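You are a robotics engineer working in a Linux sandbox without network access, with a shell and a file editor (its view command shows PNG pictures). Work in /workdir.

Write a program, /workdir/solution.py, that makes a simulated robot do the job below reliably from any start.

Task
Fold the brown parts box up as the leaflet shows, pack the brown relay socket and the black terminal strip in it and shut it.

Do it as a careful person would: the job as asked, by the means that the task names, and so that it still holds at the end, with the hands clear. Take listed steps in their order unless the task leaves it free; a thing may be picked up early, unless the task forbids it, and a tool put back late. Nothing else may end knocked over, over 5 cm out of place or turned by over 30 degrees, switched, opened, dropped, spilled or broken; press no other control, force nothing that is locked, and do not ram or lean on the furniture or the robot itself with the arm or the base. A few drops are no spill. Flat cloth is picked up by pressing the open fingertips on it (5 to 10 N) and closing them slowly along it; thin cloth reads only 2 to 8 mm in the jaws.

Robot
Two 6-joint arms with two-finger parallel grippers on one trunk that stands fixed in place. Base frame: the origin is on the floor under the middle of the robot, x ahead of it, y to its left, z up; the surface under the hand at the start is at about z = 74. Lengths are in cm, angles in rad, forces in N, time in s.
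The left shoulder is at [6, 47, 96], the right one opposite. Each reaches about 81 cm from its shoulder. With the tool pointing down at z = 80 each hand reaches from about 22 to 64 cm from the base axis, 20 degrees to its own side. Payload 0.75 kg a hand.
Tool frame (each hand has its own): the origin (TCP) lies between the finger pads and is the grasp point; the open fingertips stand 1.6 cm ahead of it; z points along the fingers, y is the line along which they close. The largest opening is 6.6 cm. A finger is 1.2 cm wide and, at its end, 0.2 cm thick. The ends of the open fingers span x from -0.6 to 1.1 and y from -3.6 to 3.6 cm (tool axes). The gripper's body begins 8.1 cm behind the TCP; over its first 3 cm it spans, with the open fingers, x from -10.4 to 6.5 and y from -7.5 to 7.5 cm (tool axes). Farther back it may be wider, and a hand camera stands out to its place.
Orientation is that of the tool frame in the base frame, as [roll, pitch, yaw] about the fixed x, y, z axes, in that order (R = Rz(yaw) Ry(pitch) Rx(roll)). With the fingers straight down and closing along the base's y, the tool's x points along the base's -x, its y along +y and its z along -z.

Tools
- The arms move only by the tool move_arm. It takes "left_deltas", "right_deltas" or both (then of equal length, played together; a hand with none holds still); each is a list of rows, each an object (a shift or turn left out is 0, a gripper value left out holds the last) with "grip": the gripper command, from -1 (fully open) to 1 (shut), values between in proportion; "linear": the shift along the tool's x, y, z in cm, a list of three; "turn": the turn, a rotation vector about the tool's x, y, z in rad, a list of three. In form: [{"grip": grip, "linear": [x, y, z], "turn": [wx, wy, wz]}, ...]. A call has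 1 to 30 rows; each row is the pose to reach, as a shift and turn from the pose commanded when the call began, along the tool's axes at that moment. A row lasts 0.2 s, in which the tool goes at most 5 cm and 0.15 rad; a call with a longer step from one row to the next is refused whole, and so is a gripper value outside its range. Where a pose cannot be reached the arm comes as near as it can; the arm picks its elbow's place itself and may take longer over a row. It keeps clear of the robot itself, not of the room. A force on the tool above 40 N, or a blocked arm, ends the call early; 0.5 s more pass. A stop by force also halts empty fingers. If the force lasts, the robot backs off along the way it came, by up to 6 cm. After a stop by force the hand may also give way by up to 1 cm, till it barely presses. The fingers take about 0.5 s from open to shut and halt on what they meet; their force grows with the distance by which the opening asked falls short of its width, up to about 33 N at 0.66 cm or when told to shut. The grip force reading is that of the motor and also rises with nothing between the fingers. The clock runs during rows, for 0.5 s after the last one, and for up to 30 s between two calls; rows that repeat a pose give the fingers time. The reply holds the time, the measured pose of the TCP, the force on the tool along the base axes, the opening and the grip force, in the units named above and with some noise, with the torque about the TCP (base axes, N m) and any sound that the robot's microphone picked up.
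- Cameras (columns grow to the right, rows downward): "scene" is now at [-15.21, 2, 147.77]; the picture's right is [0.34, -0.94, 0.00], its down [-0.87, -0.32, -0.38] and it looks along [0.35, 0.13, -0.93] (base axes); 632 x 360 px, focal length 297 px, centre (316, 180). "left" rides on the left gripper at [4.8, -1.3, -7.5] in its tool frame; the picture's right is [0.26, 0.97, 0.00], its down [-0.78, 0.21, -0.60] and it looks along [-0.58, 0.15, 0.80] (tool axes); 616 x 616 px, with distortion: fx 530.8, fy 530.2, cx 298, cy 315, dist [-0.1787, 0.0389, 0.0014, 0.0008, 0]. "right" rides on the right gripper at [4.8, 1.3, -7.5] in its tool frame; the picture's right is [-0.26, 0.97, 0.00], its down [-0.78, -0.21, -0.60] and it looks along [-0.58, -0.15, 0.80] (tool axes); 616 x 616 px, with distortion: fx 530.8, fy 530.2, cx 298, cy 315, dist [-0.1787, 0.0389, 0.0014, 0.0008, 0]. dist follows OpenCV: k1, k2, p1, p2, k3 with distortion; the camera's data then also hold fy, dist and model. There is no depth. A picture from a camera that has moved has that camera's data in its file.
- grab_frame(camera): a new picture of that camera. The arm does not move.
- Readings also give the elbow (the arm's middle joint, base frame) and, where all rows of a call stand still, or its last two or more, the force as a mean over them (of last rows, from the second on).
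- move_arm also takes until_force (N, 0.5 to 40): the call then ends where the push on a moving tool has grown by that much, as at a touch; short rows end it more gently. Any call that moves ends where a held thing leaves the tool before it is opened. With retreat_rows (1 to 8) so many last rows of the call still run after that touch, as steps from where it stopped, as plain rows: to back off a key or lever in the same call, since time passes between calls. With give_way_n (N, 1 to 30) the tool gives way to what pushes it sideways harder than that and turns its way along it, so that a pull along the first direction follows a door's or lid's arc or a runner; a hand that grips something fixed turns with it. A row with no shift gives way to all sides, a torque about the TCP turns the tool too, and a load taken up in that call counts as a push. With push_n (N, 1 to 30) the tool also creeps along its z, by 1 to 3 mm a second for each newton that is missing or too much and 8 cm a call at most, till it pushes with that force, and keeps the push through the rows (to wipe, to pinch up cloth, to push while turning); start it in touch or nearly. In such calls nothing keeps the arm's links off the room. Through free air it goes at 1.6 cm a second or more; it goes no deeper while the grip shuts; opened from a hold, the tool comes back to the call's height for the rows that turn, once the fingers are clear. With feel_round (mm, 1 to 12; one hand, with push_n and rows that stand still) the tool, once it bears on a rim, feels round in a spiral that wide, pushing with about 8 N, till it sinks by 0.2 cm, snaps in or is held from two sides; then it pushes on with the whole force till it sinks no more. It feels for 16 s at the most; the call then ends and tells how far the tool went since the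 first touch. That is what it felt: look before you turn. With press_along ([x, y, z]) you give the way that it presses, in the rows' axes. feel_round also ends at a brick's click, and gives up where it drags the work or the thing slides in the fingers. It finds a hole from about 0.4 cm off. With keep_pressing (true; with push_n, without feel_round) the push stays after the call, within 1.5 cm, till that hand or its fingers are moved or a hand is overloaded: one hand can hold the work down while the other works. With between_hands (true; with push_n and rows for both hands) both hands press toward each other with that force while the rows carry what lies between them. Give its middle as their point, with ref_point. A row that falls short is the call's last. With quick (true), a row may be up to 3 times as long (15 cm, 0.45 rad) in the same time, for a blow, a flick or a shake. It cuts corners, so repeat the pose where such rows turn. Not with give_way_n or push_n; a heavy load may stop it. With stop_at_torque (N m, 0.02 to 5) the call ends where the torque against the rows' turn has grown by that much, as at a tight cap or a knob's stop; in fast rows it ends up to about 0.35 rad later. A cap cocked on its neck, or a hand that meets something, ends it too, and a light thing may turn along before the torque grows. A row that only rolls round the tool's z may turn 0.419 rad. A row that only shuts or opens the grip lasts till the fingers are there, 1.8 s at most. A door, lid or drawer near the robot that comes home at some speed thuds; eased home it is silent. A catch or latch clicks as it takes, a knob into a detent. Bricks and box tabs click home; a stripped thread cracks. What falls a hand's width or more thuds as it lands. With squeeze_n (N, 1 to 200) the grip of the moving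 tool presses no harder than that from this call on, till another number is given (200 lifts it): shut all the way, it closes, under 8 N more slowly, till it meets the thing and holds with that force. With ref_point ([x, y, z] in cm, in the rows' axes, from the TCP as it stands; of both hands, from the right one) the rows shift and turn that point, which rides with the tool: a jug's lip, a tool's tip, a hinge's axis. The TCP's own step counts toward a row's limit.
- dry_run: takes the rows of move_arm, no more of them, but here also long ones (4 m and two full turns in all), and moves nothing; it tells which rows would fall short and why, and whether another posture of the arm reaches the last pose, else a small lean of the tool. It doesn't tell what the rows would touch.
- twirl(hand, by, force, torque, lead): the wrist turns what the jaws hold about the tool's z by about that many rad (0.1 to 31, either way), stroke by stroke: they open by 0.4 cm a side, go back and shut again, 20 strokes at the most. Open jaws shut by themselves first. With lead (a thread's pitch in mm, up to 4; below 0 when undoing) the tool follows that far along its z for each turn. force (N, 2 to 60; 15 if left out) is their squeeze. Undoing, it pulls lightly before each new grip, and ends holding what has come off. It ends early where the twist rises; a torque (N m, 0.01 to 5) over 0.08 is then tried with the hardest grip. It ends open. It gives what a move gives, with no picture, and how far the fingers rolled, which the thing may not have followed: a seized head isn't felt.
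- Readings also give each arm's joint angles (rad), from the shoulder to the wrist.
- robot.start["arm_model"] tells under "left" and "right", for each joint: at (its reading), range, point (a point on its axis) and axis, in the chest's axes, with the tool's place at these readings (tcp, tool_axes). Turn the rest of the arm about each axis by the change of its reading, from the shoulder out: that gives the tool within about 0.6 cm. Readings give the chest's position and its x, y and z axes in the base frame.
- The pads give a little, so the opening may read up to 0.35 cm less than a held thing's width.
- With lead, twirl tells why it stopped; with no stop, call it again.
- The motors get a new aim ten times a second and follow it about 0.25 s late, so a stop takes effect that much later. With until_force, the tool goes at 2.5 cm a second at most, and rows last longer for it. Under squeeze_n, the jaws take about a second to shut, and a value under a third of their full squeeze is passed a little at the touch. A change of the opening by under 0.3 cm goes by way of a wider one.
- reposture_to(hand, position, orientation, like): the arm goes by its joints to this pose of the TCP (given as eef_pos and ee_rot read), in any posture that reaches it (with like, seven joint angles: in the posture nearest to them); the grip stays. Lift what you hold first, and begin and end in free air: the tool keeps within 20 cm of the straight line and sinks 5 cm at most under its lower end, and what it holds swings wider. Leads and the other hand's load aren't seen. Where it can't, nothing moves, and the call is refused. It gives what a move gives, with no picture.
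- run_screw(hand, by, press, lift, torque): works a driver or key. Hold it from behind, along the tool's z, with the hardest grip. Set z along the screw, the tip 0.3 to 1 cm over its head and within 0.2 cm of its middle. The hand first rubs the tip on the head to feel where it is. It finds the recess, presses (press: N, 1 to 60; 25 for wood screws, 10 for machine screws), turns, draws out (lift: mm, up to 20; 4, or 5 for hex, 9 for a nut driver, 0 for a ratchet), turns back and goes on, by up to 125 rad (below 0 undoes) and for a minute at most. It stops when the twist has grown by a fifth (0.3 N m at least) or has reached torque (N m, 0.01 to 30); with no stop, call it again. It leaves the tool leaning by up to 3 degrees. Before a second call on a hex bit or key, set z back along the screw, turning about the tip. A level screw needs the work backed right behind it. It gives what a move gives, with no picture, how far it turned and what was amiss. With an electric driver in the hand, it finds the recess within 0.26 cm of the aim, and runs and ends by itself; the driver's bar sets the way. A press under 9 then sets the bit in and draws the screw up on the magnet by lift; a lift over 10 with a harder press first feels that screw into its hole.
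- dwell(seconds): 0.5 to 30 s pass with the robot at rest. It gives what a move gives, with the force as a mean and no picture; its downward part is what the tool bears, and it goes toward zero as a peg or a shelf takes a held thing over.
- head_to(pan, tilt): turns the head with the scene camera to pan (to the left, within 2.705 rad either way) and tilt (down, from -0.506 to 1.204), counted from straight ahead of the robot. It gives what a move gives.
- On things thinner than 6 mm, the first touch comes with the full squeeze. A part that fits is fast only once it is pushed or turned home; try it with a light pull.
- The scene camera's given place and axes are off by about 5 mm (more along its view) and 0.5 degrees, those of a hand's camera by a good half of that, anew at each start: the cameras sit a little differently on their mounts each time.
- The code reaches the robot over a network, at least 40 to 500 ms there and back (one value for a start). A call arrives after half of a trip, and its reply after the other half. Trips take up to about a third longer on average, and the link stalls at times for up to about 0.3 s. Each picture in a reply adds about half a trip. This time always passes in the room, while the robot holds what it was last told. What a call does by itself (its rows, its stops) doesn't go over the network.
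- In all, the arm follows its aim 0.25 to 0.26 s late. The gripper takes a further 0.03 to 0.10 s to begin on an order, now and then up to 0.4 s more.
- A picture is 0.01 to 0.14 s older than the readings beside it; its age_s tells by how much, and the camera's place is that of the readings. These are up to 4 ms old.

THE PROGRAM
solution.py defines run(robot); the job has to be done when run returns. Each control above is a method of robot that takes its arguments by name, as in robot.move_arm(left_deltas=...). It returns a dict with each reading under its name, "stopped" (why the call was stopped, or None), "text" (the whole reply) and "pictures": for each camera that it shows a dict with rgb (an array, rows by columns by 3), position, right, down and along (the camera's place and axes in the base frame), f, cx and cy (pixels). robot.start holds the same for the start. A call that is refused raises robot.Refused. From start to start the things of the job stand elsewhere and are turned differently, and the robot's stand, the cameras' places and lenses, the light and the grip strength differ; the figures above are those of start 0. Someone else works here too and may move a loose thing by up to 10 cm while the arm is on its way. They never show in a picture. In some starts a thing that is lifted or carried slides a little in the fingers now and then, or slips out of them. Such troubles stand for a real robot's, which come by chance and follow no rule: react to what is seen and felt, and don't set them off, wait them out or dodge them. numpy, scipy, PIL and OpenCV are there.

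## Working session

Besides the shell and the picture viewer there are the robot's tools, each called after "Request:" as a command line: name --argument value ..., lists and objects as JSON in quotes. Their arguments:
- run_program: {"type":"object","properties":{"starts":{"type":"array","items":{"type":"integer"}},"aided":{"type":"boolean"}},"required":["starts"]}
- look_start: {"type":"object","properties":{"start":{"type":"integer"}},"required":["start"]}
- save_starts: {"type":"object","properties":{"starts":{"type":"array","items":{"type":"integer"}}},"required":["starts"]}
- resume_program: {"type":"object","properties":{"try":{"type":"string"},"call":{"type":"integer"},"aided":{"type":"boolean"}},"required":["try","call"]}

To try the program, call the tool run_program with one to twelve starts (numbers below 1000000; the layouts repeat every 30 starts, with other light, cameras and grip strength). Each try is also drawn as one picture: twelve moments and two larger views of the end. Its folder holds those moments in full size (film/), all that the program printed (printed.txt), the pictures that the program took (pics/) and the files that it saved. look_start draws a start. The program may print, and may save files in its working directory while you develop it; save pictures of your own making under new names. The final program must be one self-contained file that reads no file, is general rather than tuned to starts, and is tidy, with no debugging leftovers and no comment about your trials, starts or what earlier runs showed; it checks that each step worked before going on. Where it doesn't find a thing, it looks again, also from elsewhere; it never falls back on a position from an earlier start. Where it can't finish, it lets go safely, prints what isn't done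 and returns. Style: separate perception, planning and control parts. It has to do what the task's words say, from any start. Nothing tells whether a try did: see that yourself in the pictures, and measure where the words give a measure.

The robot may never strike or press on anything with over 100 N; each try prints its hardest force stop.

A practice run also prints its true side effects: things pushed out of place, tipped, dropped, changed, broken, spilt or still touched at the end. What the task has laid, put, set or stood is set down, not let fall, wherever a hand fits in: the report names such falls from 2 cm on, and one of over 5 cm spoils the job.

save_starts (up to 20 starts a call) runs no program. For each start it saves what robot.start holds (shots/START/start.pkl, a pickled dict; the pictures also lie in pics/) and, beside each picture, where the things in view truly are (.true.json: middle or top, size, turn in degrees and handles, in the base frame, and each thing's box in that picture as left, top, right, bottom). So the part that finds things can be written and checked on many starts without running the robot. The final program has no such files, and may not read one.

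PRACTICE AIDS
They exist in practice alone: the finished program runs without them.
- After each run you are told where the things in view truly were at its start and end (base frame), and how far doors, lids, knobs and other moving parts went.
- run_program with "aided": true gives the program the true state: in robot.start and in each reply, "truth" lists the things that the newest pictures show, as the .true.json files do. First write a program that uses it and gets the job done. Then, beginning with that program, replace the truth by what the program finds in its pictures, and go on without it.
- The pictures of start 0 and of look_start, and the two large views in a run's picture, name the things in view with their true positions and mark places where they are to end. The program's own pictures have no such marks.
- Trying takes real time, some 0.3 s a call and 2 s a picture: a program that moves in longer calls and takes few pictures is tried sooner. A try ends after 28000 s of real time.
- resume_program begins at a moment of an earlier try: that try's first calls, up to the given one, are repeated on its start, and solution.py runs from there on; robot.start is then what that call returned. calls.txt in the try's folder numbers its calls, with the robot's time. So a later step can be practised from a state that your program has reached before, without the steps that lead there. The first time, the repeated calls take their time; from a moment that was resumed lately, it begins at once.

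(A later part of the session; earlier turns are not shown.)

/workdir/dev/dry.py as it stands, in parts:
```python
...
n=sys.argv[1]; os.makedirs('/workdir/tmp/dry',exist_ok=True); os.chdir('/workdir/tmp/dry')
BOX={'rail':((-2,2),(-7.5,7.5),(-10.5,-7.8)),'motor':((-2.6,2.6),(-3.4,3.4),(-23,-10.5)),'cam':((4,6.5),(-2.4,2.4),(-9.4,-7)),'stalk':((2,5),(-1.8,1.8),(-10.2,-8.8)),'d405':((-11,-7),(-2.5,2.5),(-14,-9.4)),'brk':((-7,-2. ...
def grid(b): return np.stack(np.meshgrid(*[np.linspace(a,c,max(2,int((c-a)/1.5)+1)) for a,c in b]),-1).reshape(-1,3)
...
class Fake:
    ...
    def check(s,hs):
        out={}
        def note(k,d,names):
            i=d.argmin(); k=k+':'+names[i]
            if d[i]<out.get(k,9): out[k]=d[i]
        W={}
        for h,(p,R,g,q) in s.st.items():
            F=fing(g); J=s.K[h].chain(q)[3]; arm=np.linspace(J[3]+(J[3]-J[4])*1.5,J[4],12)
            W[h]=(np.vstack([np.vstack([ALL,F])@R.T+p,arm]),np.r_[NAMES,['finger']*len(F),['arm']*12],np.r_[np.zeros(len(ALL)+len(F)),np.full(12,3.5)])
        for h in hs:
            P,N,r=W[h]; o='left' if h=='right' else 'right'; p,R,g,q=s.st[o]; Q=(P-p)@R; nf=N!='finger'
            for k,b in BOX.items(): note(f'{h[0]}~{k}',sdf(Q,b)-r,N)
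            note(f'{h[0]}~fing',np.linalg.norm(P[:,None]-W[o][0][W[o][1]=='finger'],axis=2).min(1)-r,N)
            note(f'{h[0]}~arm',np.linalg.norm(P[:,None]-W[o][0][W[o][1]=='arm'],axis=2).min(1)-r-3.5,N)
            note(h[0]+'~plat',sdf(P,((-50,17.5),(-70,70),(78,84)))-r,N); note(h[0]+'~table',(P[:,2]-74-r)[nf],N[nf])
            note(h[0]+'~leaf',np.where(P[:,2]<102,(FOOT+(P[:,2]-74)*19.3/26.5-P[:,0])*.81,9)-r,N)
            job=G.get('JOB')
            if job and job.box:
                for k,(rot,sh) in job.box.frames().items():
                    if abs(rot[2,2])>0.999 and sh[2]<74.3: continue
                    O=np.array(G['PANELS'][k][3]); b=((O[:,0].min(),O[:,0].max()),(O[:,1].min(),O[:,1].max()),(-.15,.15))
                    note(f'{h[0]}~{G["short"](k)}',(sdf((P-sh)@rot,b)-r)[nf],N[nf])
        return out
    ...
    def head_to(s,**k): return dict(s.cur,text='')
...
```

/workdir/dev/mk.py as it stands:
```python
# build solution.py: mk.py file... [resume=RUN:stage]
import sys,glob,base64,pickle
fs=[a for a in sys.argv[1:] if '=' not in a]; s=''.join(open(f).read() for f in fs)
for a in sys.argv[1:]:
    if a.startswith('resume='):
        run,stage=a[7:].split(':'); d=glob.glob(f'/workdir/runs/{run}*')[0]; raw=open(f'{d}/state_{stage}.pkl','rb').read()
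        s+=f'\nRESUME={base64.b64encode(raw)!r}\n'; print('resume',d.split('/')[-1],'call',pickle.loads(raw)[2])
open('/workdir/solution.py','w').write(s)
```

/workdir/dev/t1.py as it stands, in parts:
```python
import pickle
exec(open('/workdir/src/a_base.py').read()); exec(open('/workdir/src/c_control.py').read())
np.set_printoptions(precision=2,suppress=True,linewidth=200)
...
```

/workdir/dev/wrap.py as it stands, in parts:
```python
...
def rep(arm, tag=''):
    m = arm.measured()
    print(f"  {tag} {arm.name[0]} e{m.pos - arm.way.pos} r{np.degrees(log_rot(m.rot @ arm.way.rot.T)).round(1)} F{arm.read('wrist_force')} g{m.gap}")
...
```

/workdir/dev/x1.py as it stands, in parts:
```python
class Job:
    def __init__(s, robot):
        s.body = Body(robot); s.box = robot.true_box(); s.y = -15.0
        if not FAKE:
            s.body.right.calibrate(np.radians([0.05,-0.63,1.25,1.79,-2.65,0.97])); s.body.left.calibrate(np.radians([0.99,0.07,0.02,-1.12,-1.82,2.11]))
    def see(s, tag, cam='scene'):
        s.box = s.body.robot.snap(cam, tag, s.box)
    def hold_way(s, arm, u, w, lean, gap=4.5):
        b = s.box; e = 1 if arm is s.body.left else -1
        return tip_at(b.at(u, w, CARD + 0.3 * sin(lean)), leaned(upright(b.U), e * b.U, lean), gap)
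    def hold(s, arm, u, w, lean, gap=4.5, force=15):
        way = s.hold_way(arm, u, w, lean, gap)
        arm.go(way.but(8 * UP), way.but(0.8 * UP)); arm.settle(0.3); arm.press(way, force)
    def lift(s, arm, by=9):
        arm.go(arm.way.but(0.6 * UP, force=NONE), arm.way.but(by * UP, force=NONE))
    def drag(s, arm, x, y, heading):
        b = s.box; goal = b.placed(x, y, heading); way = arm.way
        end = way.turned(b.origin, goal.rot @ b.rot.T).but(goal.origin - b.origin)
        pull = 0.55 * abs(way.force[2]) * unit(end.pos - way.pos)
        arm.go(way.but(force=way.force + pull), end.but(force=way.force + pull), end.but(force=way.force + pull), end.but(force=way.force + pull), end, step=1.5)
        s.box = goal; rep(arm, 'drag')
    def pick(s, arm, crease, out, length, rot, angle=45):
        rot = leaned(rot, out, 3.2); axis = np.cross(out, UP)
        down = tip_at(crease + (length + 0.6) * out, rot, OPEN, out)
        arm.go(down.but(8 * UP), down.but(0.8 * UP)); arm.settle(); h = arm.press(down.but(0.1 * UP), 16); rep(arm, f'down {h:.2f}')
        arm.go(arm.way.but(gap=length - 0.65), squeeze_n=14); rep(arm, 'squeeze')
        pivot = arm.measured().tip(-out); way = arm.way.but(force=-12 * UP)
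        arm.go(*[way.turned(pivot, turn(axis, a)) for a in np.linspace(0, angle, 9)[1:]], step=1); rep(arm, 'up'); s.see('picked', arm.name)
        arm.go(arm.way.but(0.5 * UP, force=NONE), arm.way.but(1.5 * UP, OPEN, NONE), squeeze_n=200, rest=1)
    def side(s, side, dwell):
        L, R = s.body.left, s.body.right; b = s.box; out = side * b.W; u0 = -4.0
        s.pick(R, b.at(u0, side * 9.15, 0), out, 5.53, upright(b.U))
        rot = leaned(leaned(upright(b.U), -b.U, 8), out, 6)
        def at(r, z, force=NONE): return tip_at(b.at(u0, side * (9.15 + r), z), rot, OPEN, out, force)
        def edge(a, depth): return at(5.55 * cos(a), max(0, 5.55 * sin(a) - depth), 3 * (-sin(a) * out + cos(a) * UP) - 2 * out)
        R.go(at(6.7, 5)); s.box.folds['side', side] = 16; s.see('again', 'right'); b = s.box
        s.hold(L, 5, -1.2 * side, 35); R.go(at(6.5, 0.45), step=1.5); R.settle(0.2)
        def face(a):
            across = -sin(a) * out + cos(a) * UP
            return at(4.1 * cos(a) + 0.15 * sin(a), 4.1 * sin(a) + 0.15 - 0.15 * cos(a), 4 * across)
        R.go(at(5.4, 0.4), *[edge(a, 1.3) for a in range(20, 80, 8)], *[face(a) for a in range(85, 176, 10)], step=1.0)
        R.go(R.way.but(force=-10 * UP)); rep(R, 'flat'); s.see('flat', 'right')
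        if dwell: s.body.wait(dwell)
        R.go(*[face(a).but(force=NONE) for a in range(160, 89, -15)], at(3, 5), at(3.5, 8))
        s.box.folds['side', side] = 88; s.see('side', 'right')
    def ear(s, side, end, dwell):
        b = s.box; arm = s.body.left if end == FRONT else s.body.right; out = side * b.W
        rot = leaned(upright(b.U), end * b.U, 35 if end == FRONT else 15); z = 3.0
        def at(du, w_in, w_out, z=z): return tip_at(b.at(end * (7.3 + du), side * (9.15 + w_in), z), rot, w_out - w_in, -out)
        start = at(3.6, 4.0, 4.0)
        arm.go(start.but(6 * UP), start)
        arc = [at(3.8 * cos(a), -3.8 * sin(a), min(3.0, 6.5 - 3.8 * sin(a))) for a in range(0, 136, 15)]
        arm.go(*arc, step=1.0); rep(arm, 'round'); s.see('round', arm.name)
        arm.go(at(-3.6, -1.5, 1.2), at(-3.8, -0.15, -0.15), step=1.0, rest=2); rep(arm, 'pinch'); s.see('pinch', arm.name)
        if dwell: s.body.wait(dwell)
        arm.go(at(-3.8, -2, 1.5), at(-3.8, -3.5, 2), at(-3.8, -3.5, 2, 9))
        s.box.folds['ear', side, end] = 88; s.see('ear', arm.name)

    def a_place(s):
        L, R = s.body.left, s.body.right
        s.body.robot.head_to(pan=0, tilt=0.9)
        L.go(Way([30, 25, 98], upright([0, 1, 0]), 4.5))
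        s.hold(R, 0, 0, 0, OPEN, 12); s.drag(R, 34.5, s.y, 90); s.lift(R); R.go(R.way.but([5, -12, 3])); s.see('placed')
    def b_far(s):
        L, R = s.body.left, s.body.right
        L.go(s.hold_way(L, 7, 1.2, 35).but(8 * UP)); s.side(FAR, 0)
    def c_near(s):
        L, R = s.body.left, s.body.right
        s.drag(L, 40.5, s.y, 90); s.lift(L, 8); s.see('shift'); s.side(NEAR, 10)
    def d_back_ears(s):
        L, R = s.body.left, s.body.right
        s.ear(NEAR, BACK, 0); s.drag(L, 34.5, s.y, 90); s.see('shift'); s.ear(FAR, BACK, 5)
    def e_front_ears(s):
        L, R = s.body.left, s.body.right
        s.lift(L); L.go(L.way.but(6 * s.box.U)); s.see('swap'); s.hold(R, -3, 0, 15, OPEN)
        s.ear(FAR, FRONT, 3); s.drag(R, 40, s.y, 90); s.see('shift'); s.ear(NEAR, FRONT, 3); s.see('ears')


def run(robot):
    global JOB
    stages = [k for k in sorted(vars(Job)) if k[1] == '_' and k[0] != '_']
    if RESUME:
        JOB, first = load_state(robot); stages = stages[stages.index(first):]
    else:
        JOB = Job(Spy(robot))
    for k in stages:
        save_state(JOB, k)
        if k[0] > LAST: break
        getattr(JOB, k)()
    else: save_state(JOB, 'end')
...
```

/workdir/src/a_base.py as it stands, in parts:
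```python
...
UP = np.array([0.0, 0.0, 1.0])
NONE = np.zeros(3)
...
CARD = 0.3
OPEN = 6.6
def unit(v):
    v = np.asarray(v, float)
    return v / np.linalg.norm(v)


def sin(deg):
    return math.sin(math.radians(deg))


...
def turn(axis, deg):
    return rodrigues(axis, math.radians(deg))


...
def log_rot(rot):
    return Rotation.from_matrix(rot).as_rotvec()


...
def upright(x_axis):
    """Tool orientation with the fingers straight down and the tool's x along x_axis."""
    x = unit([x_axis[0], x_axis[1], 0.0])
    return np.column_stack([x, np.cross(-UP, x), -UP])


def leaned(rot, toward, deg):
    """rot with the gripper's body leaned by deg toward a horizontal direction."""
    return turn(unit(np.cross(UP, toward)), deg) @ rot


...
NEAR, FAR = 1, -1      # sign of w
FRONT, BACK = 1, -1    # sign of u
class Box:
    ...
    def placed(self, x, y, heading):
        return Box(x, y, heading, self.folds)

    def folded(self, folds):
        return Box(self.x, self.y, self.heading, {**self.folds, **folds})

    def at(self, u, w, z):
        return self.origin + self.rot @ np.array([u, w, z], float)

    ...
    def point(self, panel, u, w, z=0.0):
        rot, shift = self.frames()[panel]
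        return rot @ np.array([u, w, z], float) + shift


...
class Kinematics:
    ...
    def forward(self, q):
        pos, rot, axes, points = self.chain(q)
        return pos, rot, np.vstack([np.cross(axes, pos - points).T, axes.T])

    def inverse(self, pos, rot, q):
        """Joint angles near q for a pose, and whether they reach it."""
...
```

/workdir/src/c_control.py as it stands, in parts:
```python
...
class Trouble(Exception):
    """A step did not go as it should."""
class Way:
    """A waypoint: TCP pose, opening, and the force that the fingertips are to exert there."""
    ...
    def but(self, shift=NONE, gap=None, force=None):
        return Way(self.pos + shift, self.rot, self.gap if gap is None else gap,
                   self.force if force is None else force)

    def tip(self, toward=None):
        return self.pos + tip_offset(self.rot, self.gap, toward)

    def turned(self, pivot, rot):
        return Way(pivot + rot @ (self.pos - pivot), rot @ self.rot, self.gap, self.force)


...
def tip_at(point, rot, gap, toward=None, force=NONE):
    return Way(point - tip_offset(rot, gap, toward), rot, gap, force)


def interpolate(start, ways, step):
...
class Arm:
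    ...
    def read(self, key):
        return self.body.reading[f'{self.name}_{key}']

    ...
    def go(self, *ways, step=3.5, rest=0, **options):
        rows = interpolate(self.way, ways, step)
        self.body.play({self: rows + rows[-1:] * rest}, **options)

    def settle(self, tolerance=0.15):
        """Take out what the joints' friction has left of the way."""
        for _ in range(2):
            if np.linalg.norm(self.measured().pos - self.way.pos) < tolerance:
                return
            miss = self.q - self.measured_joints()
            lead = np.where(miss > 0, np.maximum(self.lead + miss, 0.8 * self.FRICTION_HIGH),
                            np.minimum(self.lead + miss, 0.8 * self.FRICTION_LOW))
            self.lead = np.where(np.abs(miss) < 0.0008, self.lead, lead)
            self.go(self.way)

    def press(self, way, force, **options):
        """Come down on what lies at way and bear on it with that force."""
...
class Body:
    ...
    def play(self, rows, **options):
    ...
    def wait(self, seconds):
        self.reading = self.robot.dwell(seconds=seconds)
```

```bash
cd /workdir; python3 - <<'E'
s=open('src/a_base.py').read()
s+='''
    def posture(self, pos, rot):
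        """The plainest joint angles for a pose (wrist least twisted), or None if it is out of reach."""
        reach = pos - 20 * rot[:, 2] - self.shoulder
        rest = self.tcp - self.shoulder
        swing = math.atan2(reach[1], reach[0]) - math.atan2(rest[1], rest[0])
        found = []
        for twist, roll in ((0, 0), (0, 2.2), (0, -2.2), (1.3, -1.3), (-1.3, 1.3)):
            q, reached = self.inverse(pos, rot, [self.home[0] + swing * self.axes[0][2], 0.6, 1.7, twist, 0.7, roll])
            if reached:
                found.append(q)
                if abs(q[3]) < 1.6 and abs(q[5]) < 2.7:
                    break
        return min(found, key=lambda q: abs(q[3]) + 3 * max(0, abs(q[5]) - 2.7), default=None)
'''
open('src/a_base.py','w').write(s)
s=open('src/c_control.py').read()
s=s.replace('''    def settle(self''','''    def route(self, way):
        """Rows to a far pose, along a straight line in joint space."""
        goal = self.kin.posture(way.pos, way.rot)
        if goal is None:
            raise Trouble(f'the {self.name} hand cannot reach')
        fine = [self.kin.forward(q)[:2] for q in np.linspace(self.q, goal, 21)]
        pace = max(max(np.linalg.norm(b[0] - a[0]) / 3.8, np.linalg.norm(log_rot(a[1].T @ b[1])) / 0.135)
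                   for a, b in zip(fine, fine[1:]))
        count = max(1, math.ceil(20 * max(pace, np.abs(goal - self.q).max() / 20 / 0.25)))
        return [Way(*self.kin.forward(q)[:2], way.gap) for q in np.linspace(self.q, goal, count + 1)[1:]]

    def travel(self, way, *then, step=3.5):
        self.body.play({self: self.route(way) + interpolate(way, then, step)})

    def settle(self''')
open('src/c_control.py','w').write(s)
s=open('dev/x1.py').read()
s=s.replace("arm.go(way.but(8 * UP), way.but(0.8 * UP))","arm.travel(way.but(8 * UP), way.but(0.8 * UP))")
s=s.replace("arm.go(down.but(8 * UP), down.but(0.8 * UP))","arm.travel(down.but(8 * UP), down.but(0.8 * UP))")
s=s.replace("arm.go(start.but(6 * UP), start)","arm.travel(start.but(6 * UP), start)")
s=s.replace("out, 5.53, upright(b.U))","out, 5.53, upright(-b.U))")
s=s.replace("rot = leaned(leaned(upright(b.U), -b.U, 8), out, 6)","rot = leaned(leaned(upright(-b.U), -b.U, 35), out, 6)")
s=s.replace("R.go(at(6.7, 5)); s.box","R.go(R.way.but(3 * UP)); R.travel(at(6.7, 5)); s.box")
s=s.replace("rot = leaned(upright(b.U), end * b.U, 35 if end == FRONT else 15)","rot = leaned(upright(end * b.U), end * b.U, 33)")
s=s.replace("L.go(s.hold_way(L, 7, 1.2, 35).but(8 * UP))","L.travel(s.hold_way(L, 14, 1.2, 35).but(8 * UP))")
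s=s.replace("s.lift(L, 8); s.see('shift')","s.lift(L, 8); L.go(L.way.but(9 * s.box.U)); s.see('shift')")
s=s.replace("s.hold(R, 0, 0, 0, OPEN, 12)","s.hold(R, 0, 0, 0, OPEN, 12, -1)").replace("def hold(s, arm, u, w, lean, gap=4.5, force=15):\n        way = s.hold_way(arm, u, w, lean, gap)","def hold(s, arm, u, w, lean, gap=4.5, force=15, flip=1):\n        way = s.hold_way(arm, u, w, lean, gap, flip)").replace("lean, gap=4.5):","lean, gap=4.5, flip=1):").replace("leaned(upright(b.U), e * b.U, lean)","leaned(upright(flip * b.U), e * b.U, lean)")
s=s.replace("L.go(Way([30, 25, 98], upright([0, 1, 0]), 4.5))","L.travel(Way([30, 25, 98], upright([0, 1, 0]), 4.5))")
s=s.replace("s.lift(L); L.go(L.way.but(6 * s.box.U))","s.lift(L); L.go(L.way.but(12 * s.box.U))")
open('dev/x1.py','w').write(s)
E
python3 dev/mk.py src/a_base.py src/c_control.py dev/wrap.py dev/x1.py; python3 dev/dry.py 24
```

```text
== a_place call 0 t0
== b_far call 8 t14
!! 17 side<b_far r~leaf:finger=1.2
== c_near call 26 t41
== d_back_ears call 48 t84
!! 39 ear<d_back_ears r~eNb:cam=1.4
!! 40 ear<d_back_ears r~eNb:cam=1.3
!! 44 ear<d_back_ears r~eFb:cam=1.4
!! 45 ear<d_back_ears r~eFb:cam=1.3
== e_front_ears call 65 t111
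Traceback (most recent call last):
  File "/workdir/dev/dry.py", line 70, in <module>
  File "<string>", line 539, in run
  File "<string>", line 526, in e_front_ears
  File "<string>", line 504, in ear
  File "<string>", line 316, in go
  File "<string>", line 365, in play
sol.Trouble: the left hand cannot reach
```

```bash
cd /workdir; python3 - <<'E'
s=open('dev/x1.py').read()
s=s.replace("s.y = -15.0","s.y = -19.0")
s=s.replace("arm = s.body.left if end == FRONT else s.body.right; out","arm = s.body.right; out")
s=s.replace("rot = leaned(upright(end * b.U), end * b.U, 33)","rot = upright(-b.U)")
s=s.replace("s.hold(L, 5, -1.2 * side, 35)","s.hold(L, 5.5, -1.2 * side, 42)").replace("-b.U, 35), out, 6)","-b.U, 30), out, 4)")
s=s.replace("s.drag(L, 40.5,","s.drag(L, 40,")
a=s.index("    def d_back_ears"); b=s.index("def run(robot)")
s=s[:a]+'''    def d_ears(s):
        L, R = s.body.left, s.body.right
        s.drag(L, 36.5, s.y, 90); s.lift(L, 8); s.hold(L, 16.5, 0, 30, OPEN); s.see('shift')
        s.ear(NEAR, BACK, 0); s.ear(FAR, BACK, 5); s.ear(FAR, FRONT, 2); s.ear(NEAR, FRONT, 2)


'''+s[b:]
open('dev/x1.py','w').write(s)
E
python3 dev/mk.py src/a_base.py src/c_control.py dev/wrap.py dev/x1.py; python3 dev/dry.py 24
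```

```text
== a_place call 0 t0
== b_far call 8 t15
!! 17 side<b_far r~leaf:finger=1.5
== c_near call 26 t42
!! 21 drag<c_near l~eFf:rail=0.9
!! 32 press<hold l~eFf:rail=1.0
== d_ears call 48 t82
!! 37 drag<d_ears l~eNf:rail=0.9 l~eFf:rail=1.0
!! 38 lift<d_ears l~eFf:rail=1.2
!! 50 ear<d_ears r~d405:rail=0.1
!! 53 travel<ear r~d405:finger=-0.2 r~d405:d405=0.5 r~d405:rail=0.8
!! 54 ear<d_ears r~d405:rail=0.1
== end call 84 t134
dry ok t 133.7 calls 56
```

```bash
cd /workdir; sed -i 's/s.hold(L, 16.5, 0, 30, OPEN)/s.hold(L, 17.5, 0, 42, OPEN)/; s/s.ear(NEAR, BACK, 0); s.ear(FAR, BACK, 5); s.ear(FAR, FRONT, 2); s.ear(NEAR, FRONT, 2)/s.ear(NEAR, BACK, 0); s.ear(NEAR, FRONT, 2); s.ear(FAR, BACK, 5); s.ear(FAR, FRONT, 2)/' dev/x1.py; python3 dev/mk.py src/a_base.py src/c_control.py dev/wrap.py dev/x1.py; python3 dev/dry.py 24
```

```text
== a_place call 0 t0
== b_far call 8 t15
!! 17 side<b_far r~leaf:finger=1.5
== c_near call 26 t42
!! 21 drag<c_near l~eFf:rail=0.9
!! 32 press<hold l~eFf:rail=1.0
== d_ears call 48 t82
!! 37 drag<d_ears l~eNf:rail=0.9 l~eFf:rail=1.0
!! 38 lift<d_ears l~eFf:rail=1.2
== end call 84 t134
dry ok t 133.5 calls 56
```

Request:
run_program --starts '[24]' --aided true

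```text
start 24: the program crashed; ended at 72 s after 45 calls; force stops 0; side effects: none; picture: runs/015_start24/film.png
truly, at the start (base frame, cm): brown parts box middle [39.2, -4.7, 74.1], turned -178.0 degrees; brown relay socket middle [46.5, 21.1, 75.9], turned 173.0 degrees; brown parts box inside top [39.2, -4.9, 74.3], turned -178.0 degrees; black terminal strip middle [49.0, 31.2, 75.9], turned -112.0 degrees; brown parts box inner wall middle [38.6, 11.8, 74.1], turned to -0.0 degrees (shut 90.0, open 0.0); brown parts box wall top middle [38.7, 8.8, 74.1], turned to -0.0 degrees (shut 90.0, open 0.0); order board middle [47.7, 26.5, 74.5], turned 168.0 degrees; brown parts box front wall middle [38.9, 5.7, 74.1], turned to -0.0 degrees (shut 90.0, open 0.0); brown parts box right side middle [27.3, -5.1, 74.1], turned to -0.0 degrees (shut 90.0, open 0.0); brown parts box back wall middle [39.6, -15.1, 74.1], turned to -0.0 degrees (shut 90.0, open 0.0); brown parts box right front ear middle [27.0, 5.1, 74.1], turned to -0.0 degrees (shut 90.0, open 0.0); brown parts box right back ear middle [27.7, -15.4, 74.1], turned to 0.0 degrees (shut 90.0, open 0.0); brown parts box left front ear middle [50.8, 6.0, 74.1], turned to -0.0 degrees (shut 90.0, open 0.0); brown parts box left side middle [51.2, -4.3, 74.1], turned to -0.0 degrees (shut 90.0, open 0.0); brown parts box left back ear middle [51.5, -14.5, 74.1], turned to 0.0 degrees (shut 90.0, open 0.0); brown parts box lid middle [40.0, -25.0, 74.1], turned to 0.0 degrees (shut 90.0, open 0.0)
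truly, at the end (base frame, cm): brown parts box middle [39.1, -19.1, 74.2], turned 174.0 degrees; brown relay socket middle [46.5, 21.1, 75.9], turned 173.0 degrees; brown parts box inside top [39.1, -19.2, 74.3], turned 174.0 degrees; black terminal strip middle [49.0, 31.2, 75.9], turned -112.0 degrees; brown parts box right side middle [27.4, -17.8, 75.0], turned to 18.1 degrees (shut 90.0, open 0.0); brown parts box right back ear middle [26.3, -28.0, 75.0], turned to 0.3 degrees (shut 90.0, open 0.0); brown parts box inner wall middle [40.8, -2.6, 74.2], turned to -0.0 degrees (shut 90.0, open 0.0); brown parts box wall top middle [40.5, -5.6, 74.2], turned to -0.1 degrees (shut 90.0, open 0.0); brown parts box front wall middle [40.2, -8.7, 74.2], turned to 0.3 degrees (shut 90.0, open 0.0); brown parts box right front ear middle [28.5, -7.6, 75.0], turned to 0.0 degrees (shut 90.0, open 0.0); brown parts box left front ear middle [50.2, -10.0, 76.7], turned to -4.9 degrees (shut 90.0, open 0.0); brown parts box back wall middle [38.0, -29.4, 74.2], turned to 0.0 degrees (shut 90.0, open 0.0); brown parts box right lid wing middle [26.2, -38.5, 74.2], turned to 0.0 degrees (shut 90.0, open 0.0); brown parts box left side middle [48.9, -20.1, 76.8], turned to 74.5 degrees (shut 90.0, open 0.0); brown parts box lid middle [36.9, -39.3, 74.2], turned to -0.0 degrees (shut 90.0, open 0.0); brown parts box left back ear middle [48.1, -30.3, 76.7], turned to -4.9 degrees (shut 90.0, open 0.0)
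truly, parts that move: brown parts box inner wall turns from 90 (shut) to 0 (open) degrees: -0 at the start, -0 to -0 on the way, -0 at the end; brown parts box wall top turns from 90 (shut) to 0 (open) degrees: -0 at the start, -0.1 to -0 on the way, -0.1 at the end; brown parts box front wall turns from 90 (shut) to 0 (open) degrees: -0 at the start, -0 to 0.6 on the way, 0.3 at the end; brown parts box right side turns from 90 (shut) to 0 (open) degrees: -0 at the start, -0 to 44.4 on the way, 18.1 at the end; brown parts box back wall turns from 90 (shut) to 0 (open) degrees: -0 at the start, -0 to 0.2 on the way, 0 at the end; brown parts box right front ear turns from 90 (shut) to 0 (open) degrees: -0 at the start, -0 to -0 on the way, 0 at the end; brown parts box right back ear turns from 90 (shut) to 0 (open) degrees: 0 at the start, 0 to 0.3 on the way, 0.3 at the end; brown parts box left front ear turns from 90 (shut) to 0 (open) degrees: -0 at the start, -16.8 to -0 on the way, -4.9 at the end
== a_place call 0 t0
  drag r e[-0.21 -0.25  0.05] r[-0.3  0.3  0.5] F[-0.5, -0.4, 8.9] g6.56
#1 t16 placed: (34.4,-18.9,92) 
== b_far call 8 t16
  down -0.05 r e[-0.1   0.27 -0.05] r[ 0.2  0.4 -0.1] F[-5.2, -2.9, 21.2] g6.49
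  squeeze r e[ 0.3   0.26 -0.1 ] r[ 0.4 -0.  -0.2] F[0.1, -1.8, 18.5] g5.21
  up r e[-0.37  0.13 -0.04] r[ 1.2  1.2 -0.7] F[-4.7, -2.2, 22.1] g4.68
#2 t28 picked: (34.5,-18.6,89) sF=8
#3 t34 again: (34.1,-18.8,90) sF=8
  flat r e[1.6  0.28 1.18] r[ 1.3 -3.  -0.6] F[7.0, 0.9, 21.3] g6.61
#4 t47 flat: (33.9,-19.0,88) sF=143 eFf=-17 eFb=-17
#5 t50 side: (33.8,-19.1,88) sF=76 eFf=-5 eFb=-5
== c_near call 32 t50
  drag l e[-0.17 -0.25  0.09] r[ 0.8 -0.5 -0.7] F[-3.5, 3.0, 21.7] g4.47
#6 t55 shift: (38.7,-19.5,84) sF=75 eFf=-5 eFb=-5
  down -0.12 r e[-0.35 -0.37 -0.12] r[-0.7  0.4 -0.3] F[-2.2, -2.2, 21.5] g6.54
  squeeze r e[-0.15 -0.38 -0.13] r[-0.4  0.2 -0.1] F[-1.0, -2.8, 23.4] g5.64
  up r e[-0.1  -0.06  0.02] r[-0.4 -0.1  0.8] F[-5.8, -5.2, 21.7] g5.19
#7 t67 picked: (38.5,-19.2,85) sN=44 sF=75 eFf=-5
#8 t72 again: (39.1,-19.1,84) sN=18 sF=74 eFf=-5
Traceback (most recent call last):
  File "solution.py", line 536, in run
    getattr(JOB, k)()
    ~~~~~~~~~~~~~~~^^
  File "solution.py", line 519, in c_near
    s.drag(L, 40, s.y, 90); s.lift(L, 8); L.go(L.way.but(9 * s.box.U)); s.see('shift'); s.side(NEAR, 10)
                                                                                        ~~~~~~^^^^^^^^^^
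  File "solution.py", line 487, in side
    s.hold(L, 5.5, -1.2 * side, 42); R.go(at(6.5, 0.45), step=1.5); R.settle(0.2)
    ~~~~~~^^^^^^^^^^^^^^^^^^^^^^^^^
  File "solution.py", line 463, in hold
    arm.travel(way.but(8 * UP), way.but(0.8 * UP)); arm.settle(0.3); arm.press(way, force)
    ~~~~~~~~~~^^^^^^^^^^^^^^^^^^^^^^^^^^^^^^^^^^^^
  File "solution.py", line 330, in travel
    self.body.play({self: self.route(way) + interpolate(way, then, step)})
    ~~~~~~~~~~~~~~^^^^^^^^^^^^^^^^^^^^^^^^^^^^^^^^^^^^^^^^^^^^^^^^^^^^^^^^
  File "solution.py", line 365, in play
    raise Trouble(f'the {arm.name} hand cannot reach')
<run_path>.Trouble: the left hand cannot reach
```

```bash
cd /workdir
python3 - <<'E'
s=open('dev/dry.py').read()
s=s.replace("'cam':((4,6.5),(-2.4,2.4),(-9.4,-7)),'stalk':((2,5),(-1.8,1.8),(-10.2,-8.8))","'cam':((4,6.5),(0.1,2.5),(-9.4,-7)),'stalk':((2,5),(0,1.8),(-10.2,-8.8))")
s=s.replace("np.vstack([ALL,F])@R.T+p","np.vstack([ALL*[1,1 if h=='right' else -1,1],F])@R.T+p").replace("Q=(P-p)@R;","Q=(P-p)@R*[1,1 if o=='right' else -1,1];")
open('dev/dry.py','w').write(s)
s=open('dev/x1.py').read()
a=s.index("    def hold_way"); b=s.index("    def pick(")
s=s[:a]+'''    def hold_way(s, u, w, x, lean, gap):
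        return tip_at(s.box.at(u, w, CARD + 0.3 * abs(sin(lean))), leaned(upright(x), x, lean), gap)
    def hold(s, arm, way, force=15):
        arm.travel(way.but(8 * UP), way.but(0.8 * UP)); arm.settle(0.3); arm.press(way, force)
    def lift(s, arm, by=9):
        arm.go(arm.way.but(0.6 * UP, force=NONE), arm.way.but(by * UP, force=NONE))
    def drag(s, arm, x, y, heading):
        b = s.box; goal = b.placed(x, y, heading); way = arm.way
        spun = way.turned(way.tip(), goal.rot @ b.rot.T)
        end = way.turned(b.origin, goal.rot @ b.rot.T).but(goal.origin - b.origin)
        pull = way.force + 0.5 * abs(way.force[2]) * unit(end.pos - spun.pos)
        arm.go(spun, spun.but(force=pull), end.but(force=pull), end.but(force=pull), end, step=1.5)
        s.box = goal; rep(arm, 'drag')
    def move(s, x, y, heading, u=-5):
        R = s.body.right
        s.hold(R, s.hold_way(u, 0, -s.box.U, 0, OPEN), 9); s.drag(R, x, y, heading); s.lift(R); s.see('moved')
    def park(s, u=15):
        s.body.left.travel(s.hold_way(u, 0, s.box.U, 40, 4.5).but(8 * UP))
'''+s[b:]
s=s.replace("rot = leaned(rot, out, 3.2)","rot = leaned(rot, out, 2.3)")
s=s.replace("s.hold(L, 5.5, -1.2 * side, 42)","s.hold(L, s.hold_way(5.5, -0.5 - 1.5 * side, turn(UP, 15) @ b.U, 40, 4.5))")
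s=s.replace("range(85, 176, 10)","range(85, 136, 10)").replace("R.go(R.way.but(force=-10 * UP)); rep(R, 'flat'); s.see('flat', 'right')","R.go(face(140).but(force=2 * face(140).force)); rep(R, 'flat'); s.see('flat', 'right')")
s=s.replace("range(160, 89, -15)","range(125, 89, -15)")
a=s.index("    def a_place"); b=s.index("def run(robot)")
s=s[:a]+'''    def front_tip(s, a, b, r, w):
        return s.box.folded({'front': a, 'top': b / 2, 'inner': b / 2}).point('inner', 13.8 + r, w, -CARD / 2)

    def a_place(s):
        L, R = s.body.left, s.body.right
        s.body.robot.head_to(pan=0, tilt=0.9)
        L.travel(Way([30, 25, 98], upright([0, 1, 0]), 4.5)); s.move(34.5, s.y, 90)
    def b_far(s):
        s.park(); s.side(FAR, 6)
    def c_near(s):
        s.lift(s.body.left); s.park(); s.move(40, s.y, 90); s.side(NEAR, 15)
    def d_ears(s):
        L, R = s.body.left, s.body.right
        s.lift(L); s.park(); s.move(36.5, s.y, 90); s.hold(L, s.hold_way(17.5, 0, s.box.U, 42, OPEN))
        s.ear(NEAR, BACK, 0); s.ear(NEAR, FRONT, 2); s.ear(FAR, BACK, 5); s.ear(FAR, FRONT, 2)
    def e_front(s):
        L, R = s.body.left, s.body.right
        s.lift(L); s.park(28); s.move(30, s.y, 90, -2); b = s.box
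        s.pick(R, b.at(13.8, 0, 0), b.U, 5.45, upright(b.W), 40); R.go(R.way.but(6 * UP)); s.see('inner')
    def f_raise(s):
        L, R = s.body.left, s.body.right; b = s.box
        s.hold(R, s.hold_way(-2, 1, b.U, -12, 4.5), 12)
        rot = leaned(upright(b.W), b.U, 28); w = -1.5
        def at(p, force=NONE): return tip_at(p, rot, 0, None, force)
        start = at(b.at(20.5, w, 0.5))
        L.travel(start.but(8 * UP), start); L.settle(0.2)
        L.go(at(b.at(18.8, w, 0.5)), *[at(s.front_tip(a, 14 + 0.8 * a, 4.2, w)) for a in range(10, 51, 10)], step=1); rep(L, 'half'); s.see('half')
        L.go(*[at(s.front_tip(a, 14 + 0.8 * a, 4.2, w), -3 * b.U) for a in range(60, 91, 10)], step=1); rep(L, 'up'); s.see('up')
        s.body.wait(4); L.go(L.way.but(3 * UP + 2 * b.U, force=NONE), L.way.but(6 * UP + 10 * b.U, force=NONE))
        s.box.folds.update(front=45, top=22, inner=22); s.see('raised')
        s.drag(R, 30, s.y + 9, 90); s.see('shift'); s.see('shift', 'left')
    def g_roll(s):
        L, R = s.body.left, s.body.right; b = s.box; w = -1.5
        rot = leaned(upright(b.W), b.W, 10); a0 = b.folds['front']; b0 = b.folds['top'] + b.folds['inner']
        def at(a, c, gap, force=NONE): return tip_at(s.front_tip(a, c, 2.9, w), rot, gap, -b.U, force)
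        start = at(a0, b0, 2).but(2.5 * b.U)
        L.travel(start.but(4 * UP), start)
        L.go(at(a0 + 10, b0 + 15, 3), at(70, 75, 5), at(82, 85, 6, -3 * b.U), at(90, 95, 6, -3 * b.U - 2 * UP), step=1); rep(L, 'flat'); s.see('flat')
        L.go(at(90, 115, 5, -3 * UP), at(90, 135, 3.4, -3 * UP), step=1); rep(L, '135'); s.see('135')
        L.go(at(90, 155, 2.2), at(90, 180, 0.9), step=1, rest=1); rep(L, '180'); s.see('180')
        L.go(L.way.but(gap=0), rest=2); rep(L, 'pinch'); s.see('pinch')
        L.go(L.way.but(gap=3.5), L.way.but(8 * UP, gap=3.5)); s.see('done'); s.see('done', 'left')


'''+s[b:]
open('dev/x1.py','w').write(s)
E
python3 dev/mk.py src/a_base.py src/c_control.py dev/wrap.py dev/x1.py; python3 dev/dry.py 24
```

```text
== a_place call 0 t0
== b_far call 7 t14
!! 16 side<b_far r~leaf:finger=1.5
== c_near call 26 t45
== d_ears call 51 t94
== e_front call 91 t152
!! 72 pick<e_front r~eFf:rail=1.4
== f_raise call 106 t174
!! 79 f_raise l~cam:finger=0.8
!! 81 drag<f_raise r~in:cam=0.4
== g_roll call 119 t198
!! 83 g_roll l~cam:finger=0.2 l~stalk:finger=1.1
!! 84 g_roll l~cam:finger=0.2 l~stalk:rail=0.6 l~stalk:finger=1.3 l~motor:rail=1.3
!! 85 g_roll l~stalk:rail=-0.5 l~cam:rail=-0.2 l~motor:rail=1.5
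!! 86 g_roll l~stalk:rail=-0.5 l~cam:rail=-0.2
!! 87 g_roll l~stalk:rail=-0.5 l~cam:rail=-0.2 l~cam:finger=0.9
== end call 131 t209
dry ok t 208.6 calls 87
```

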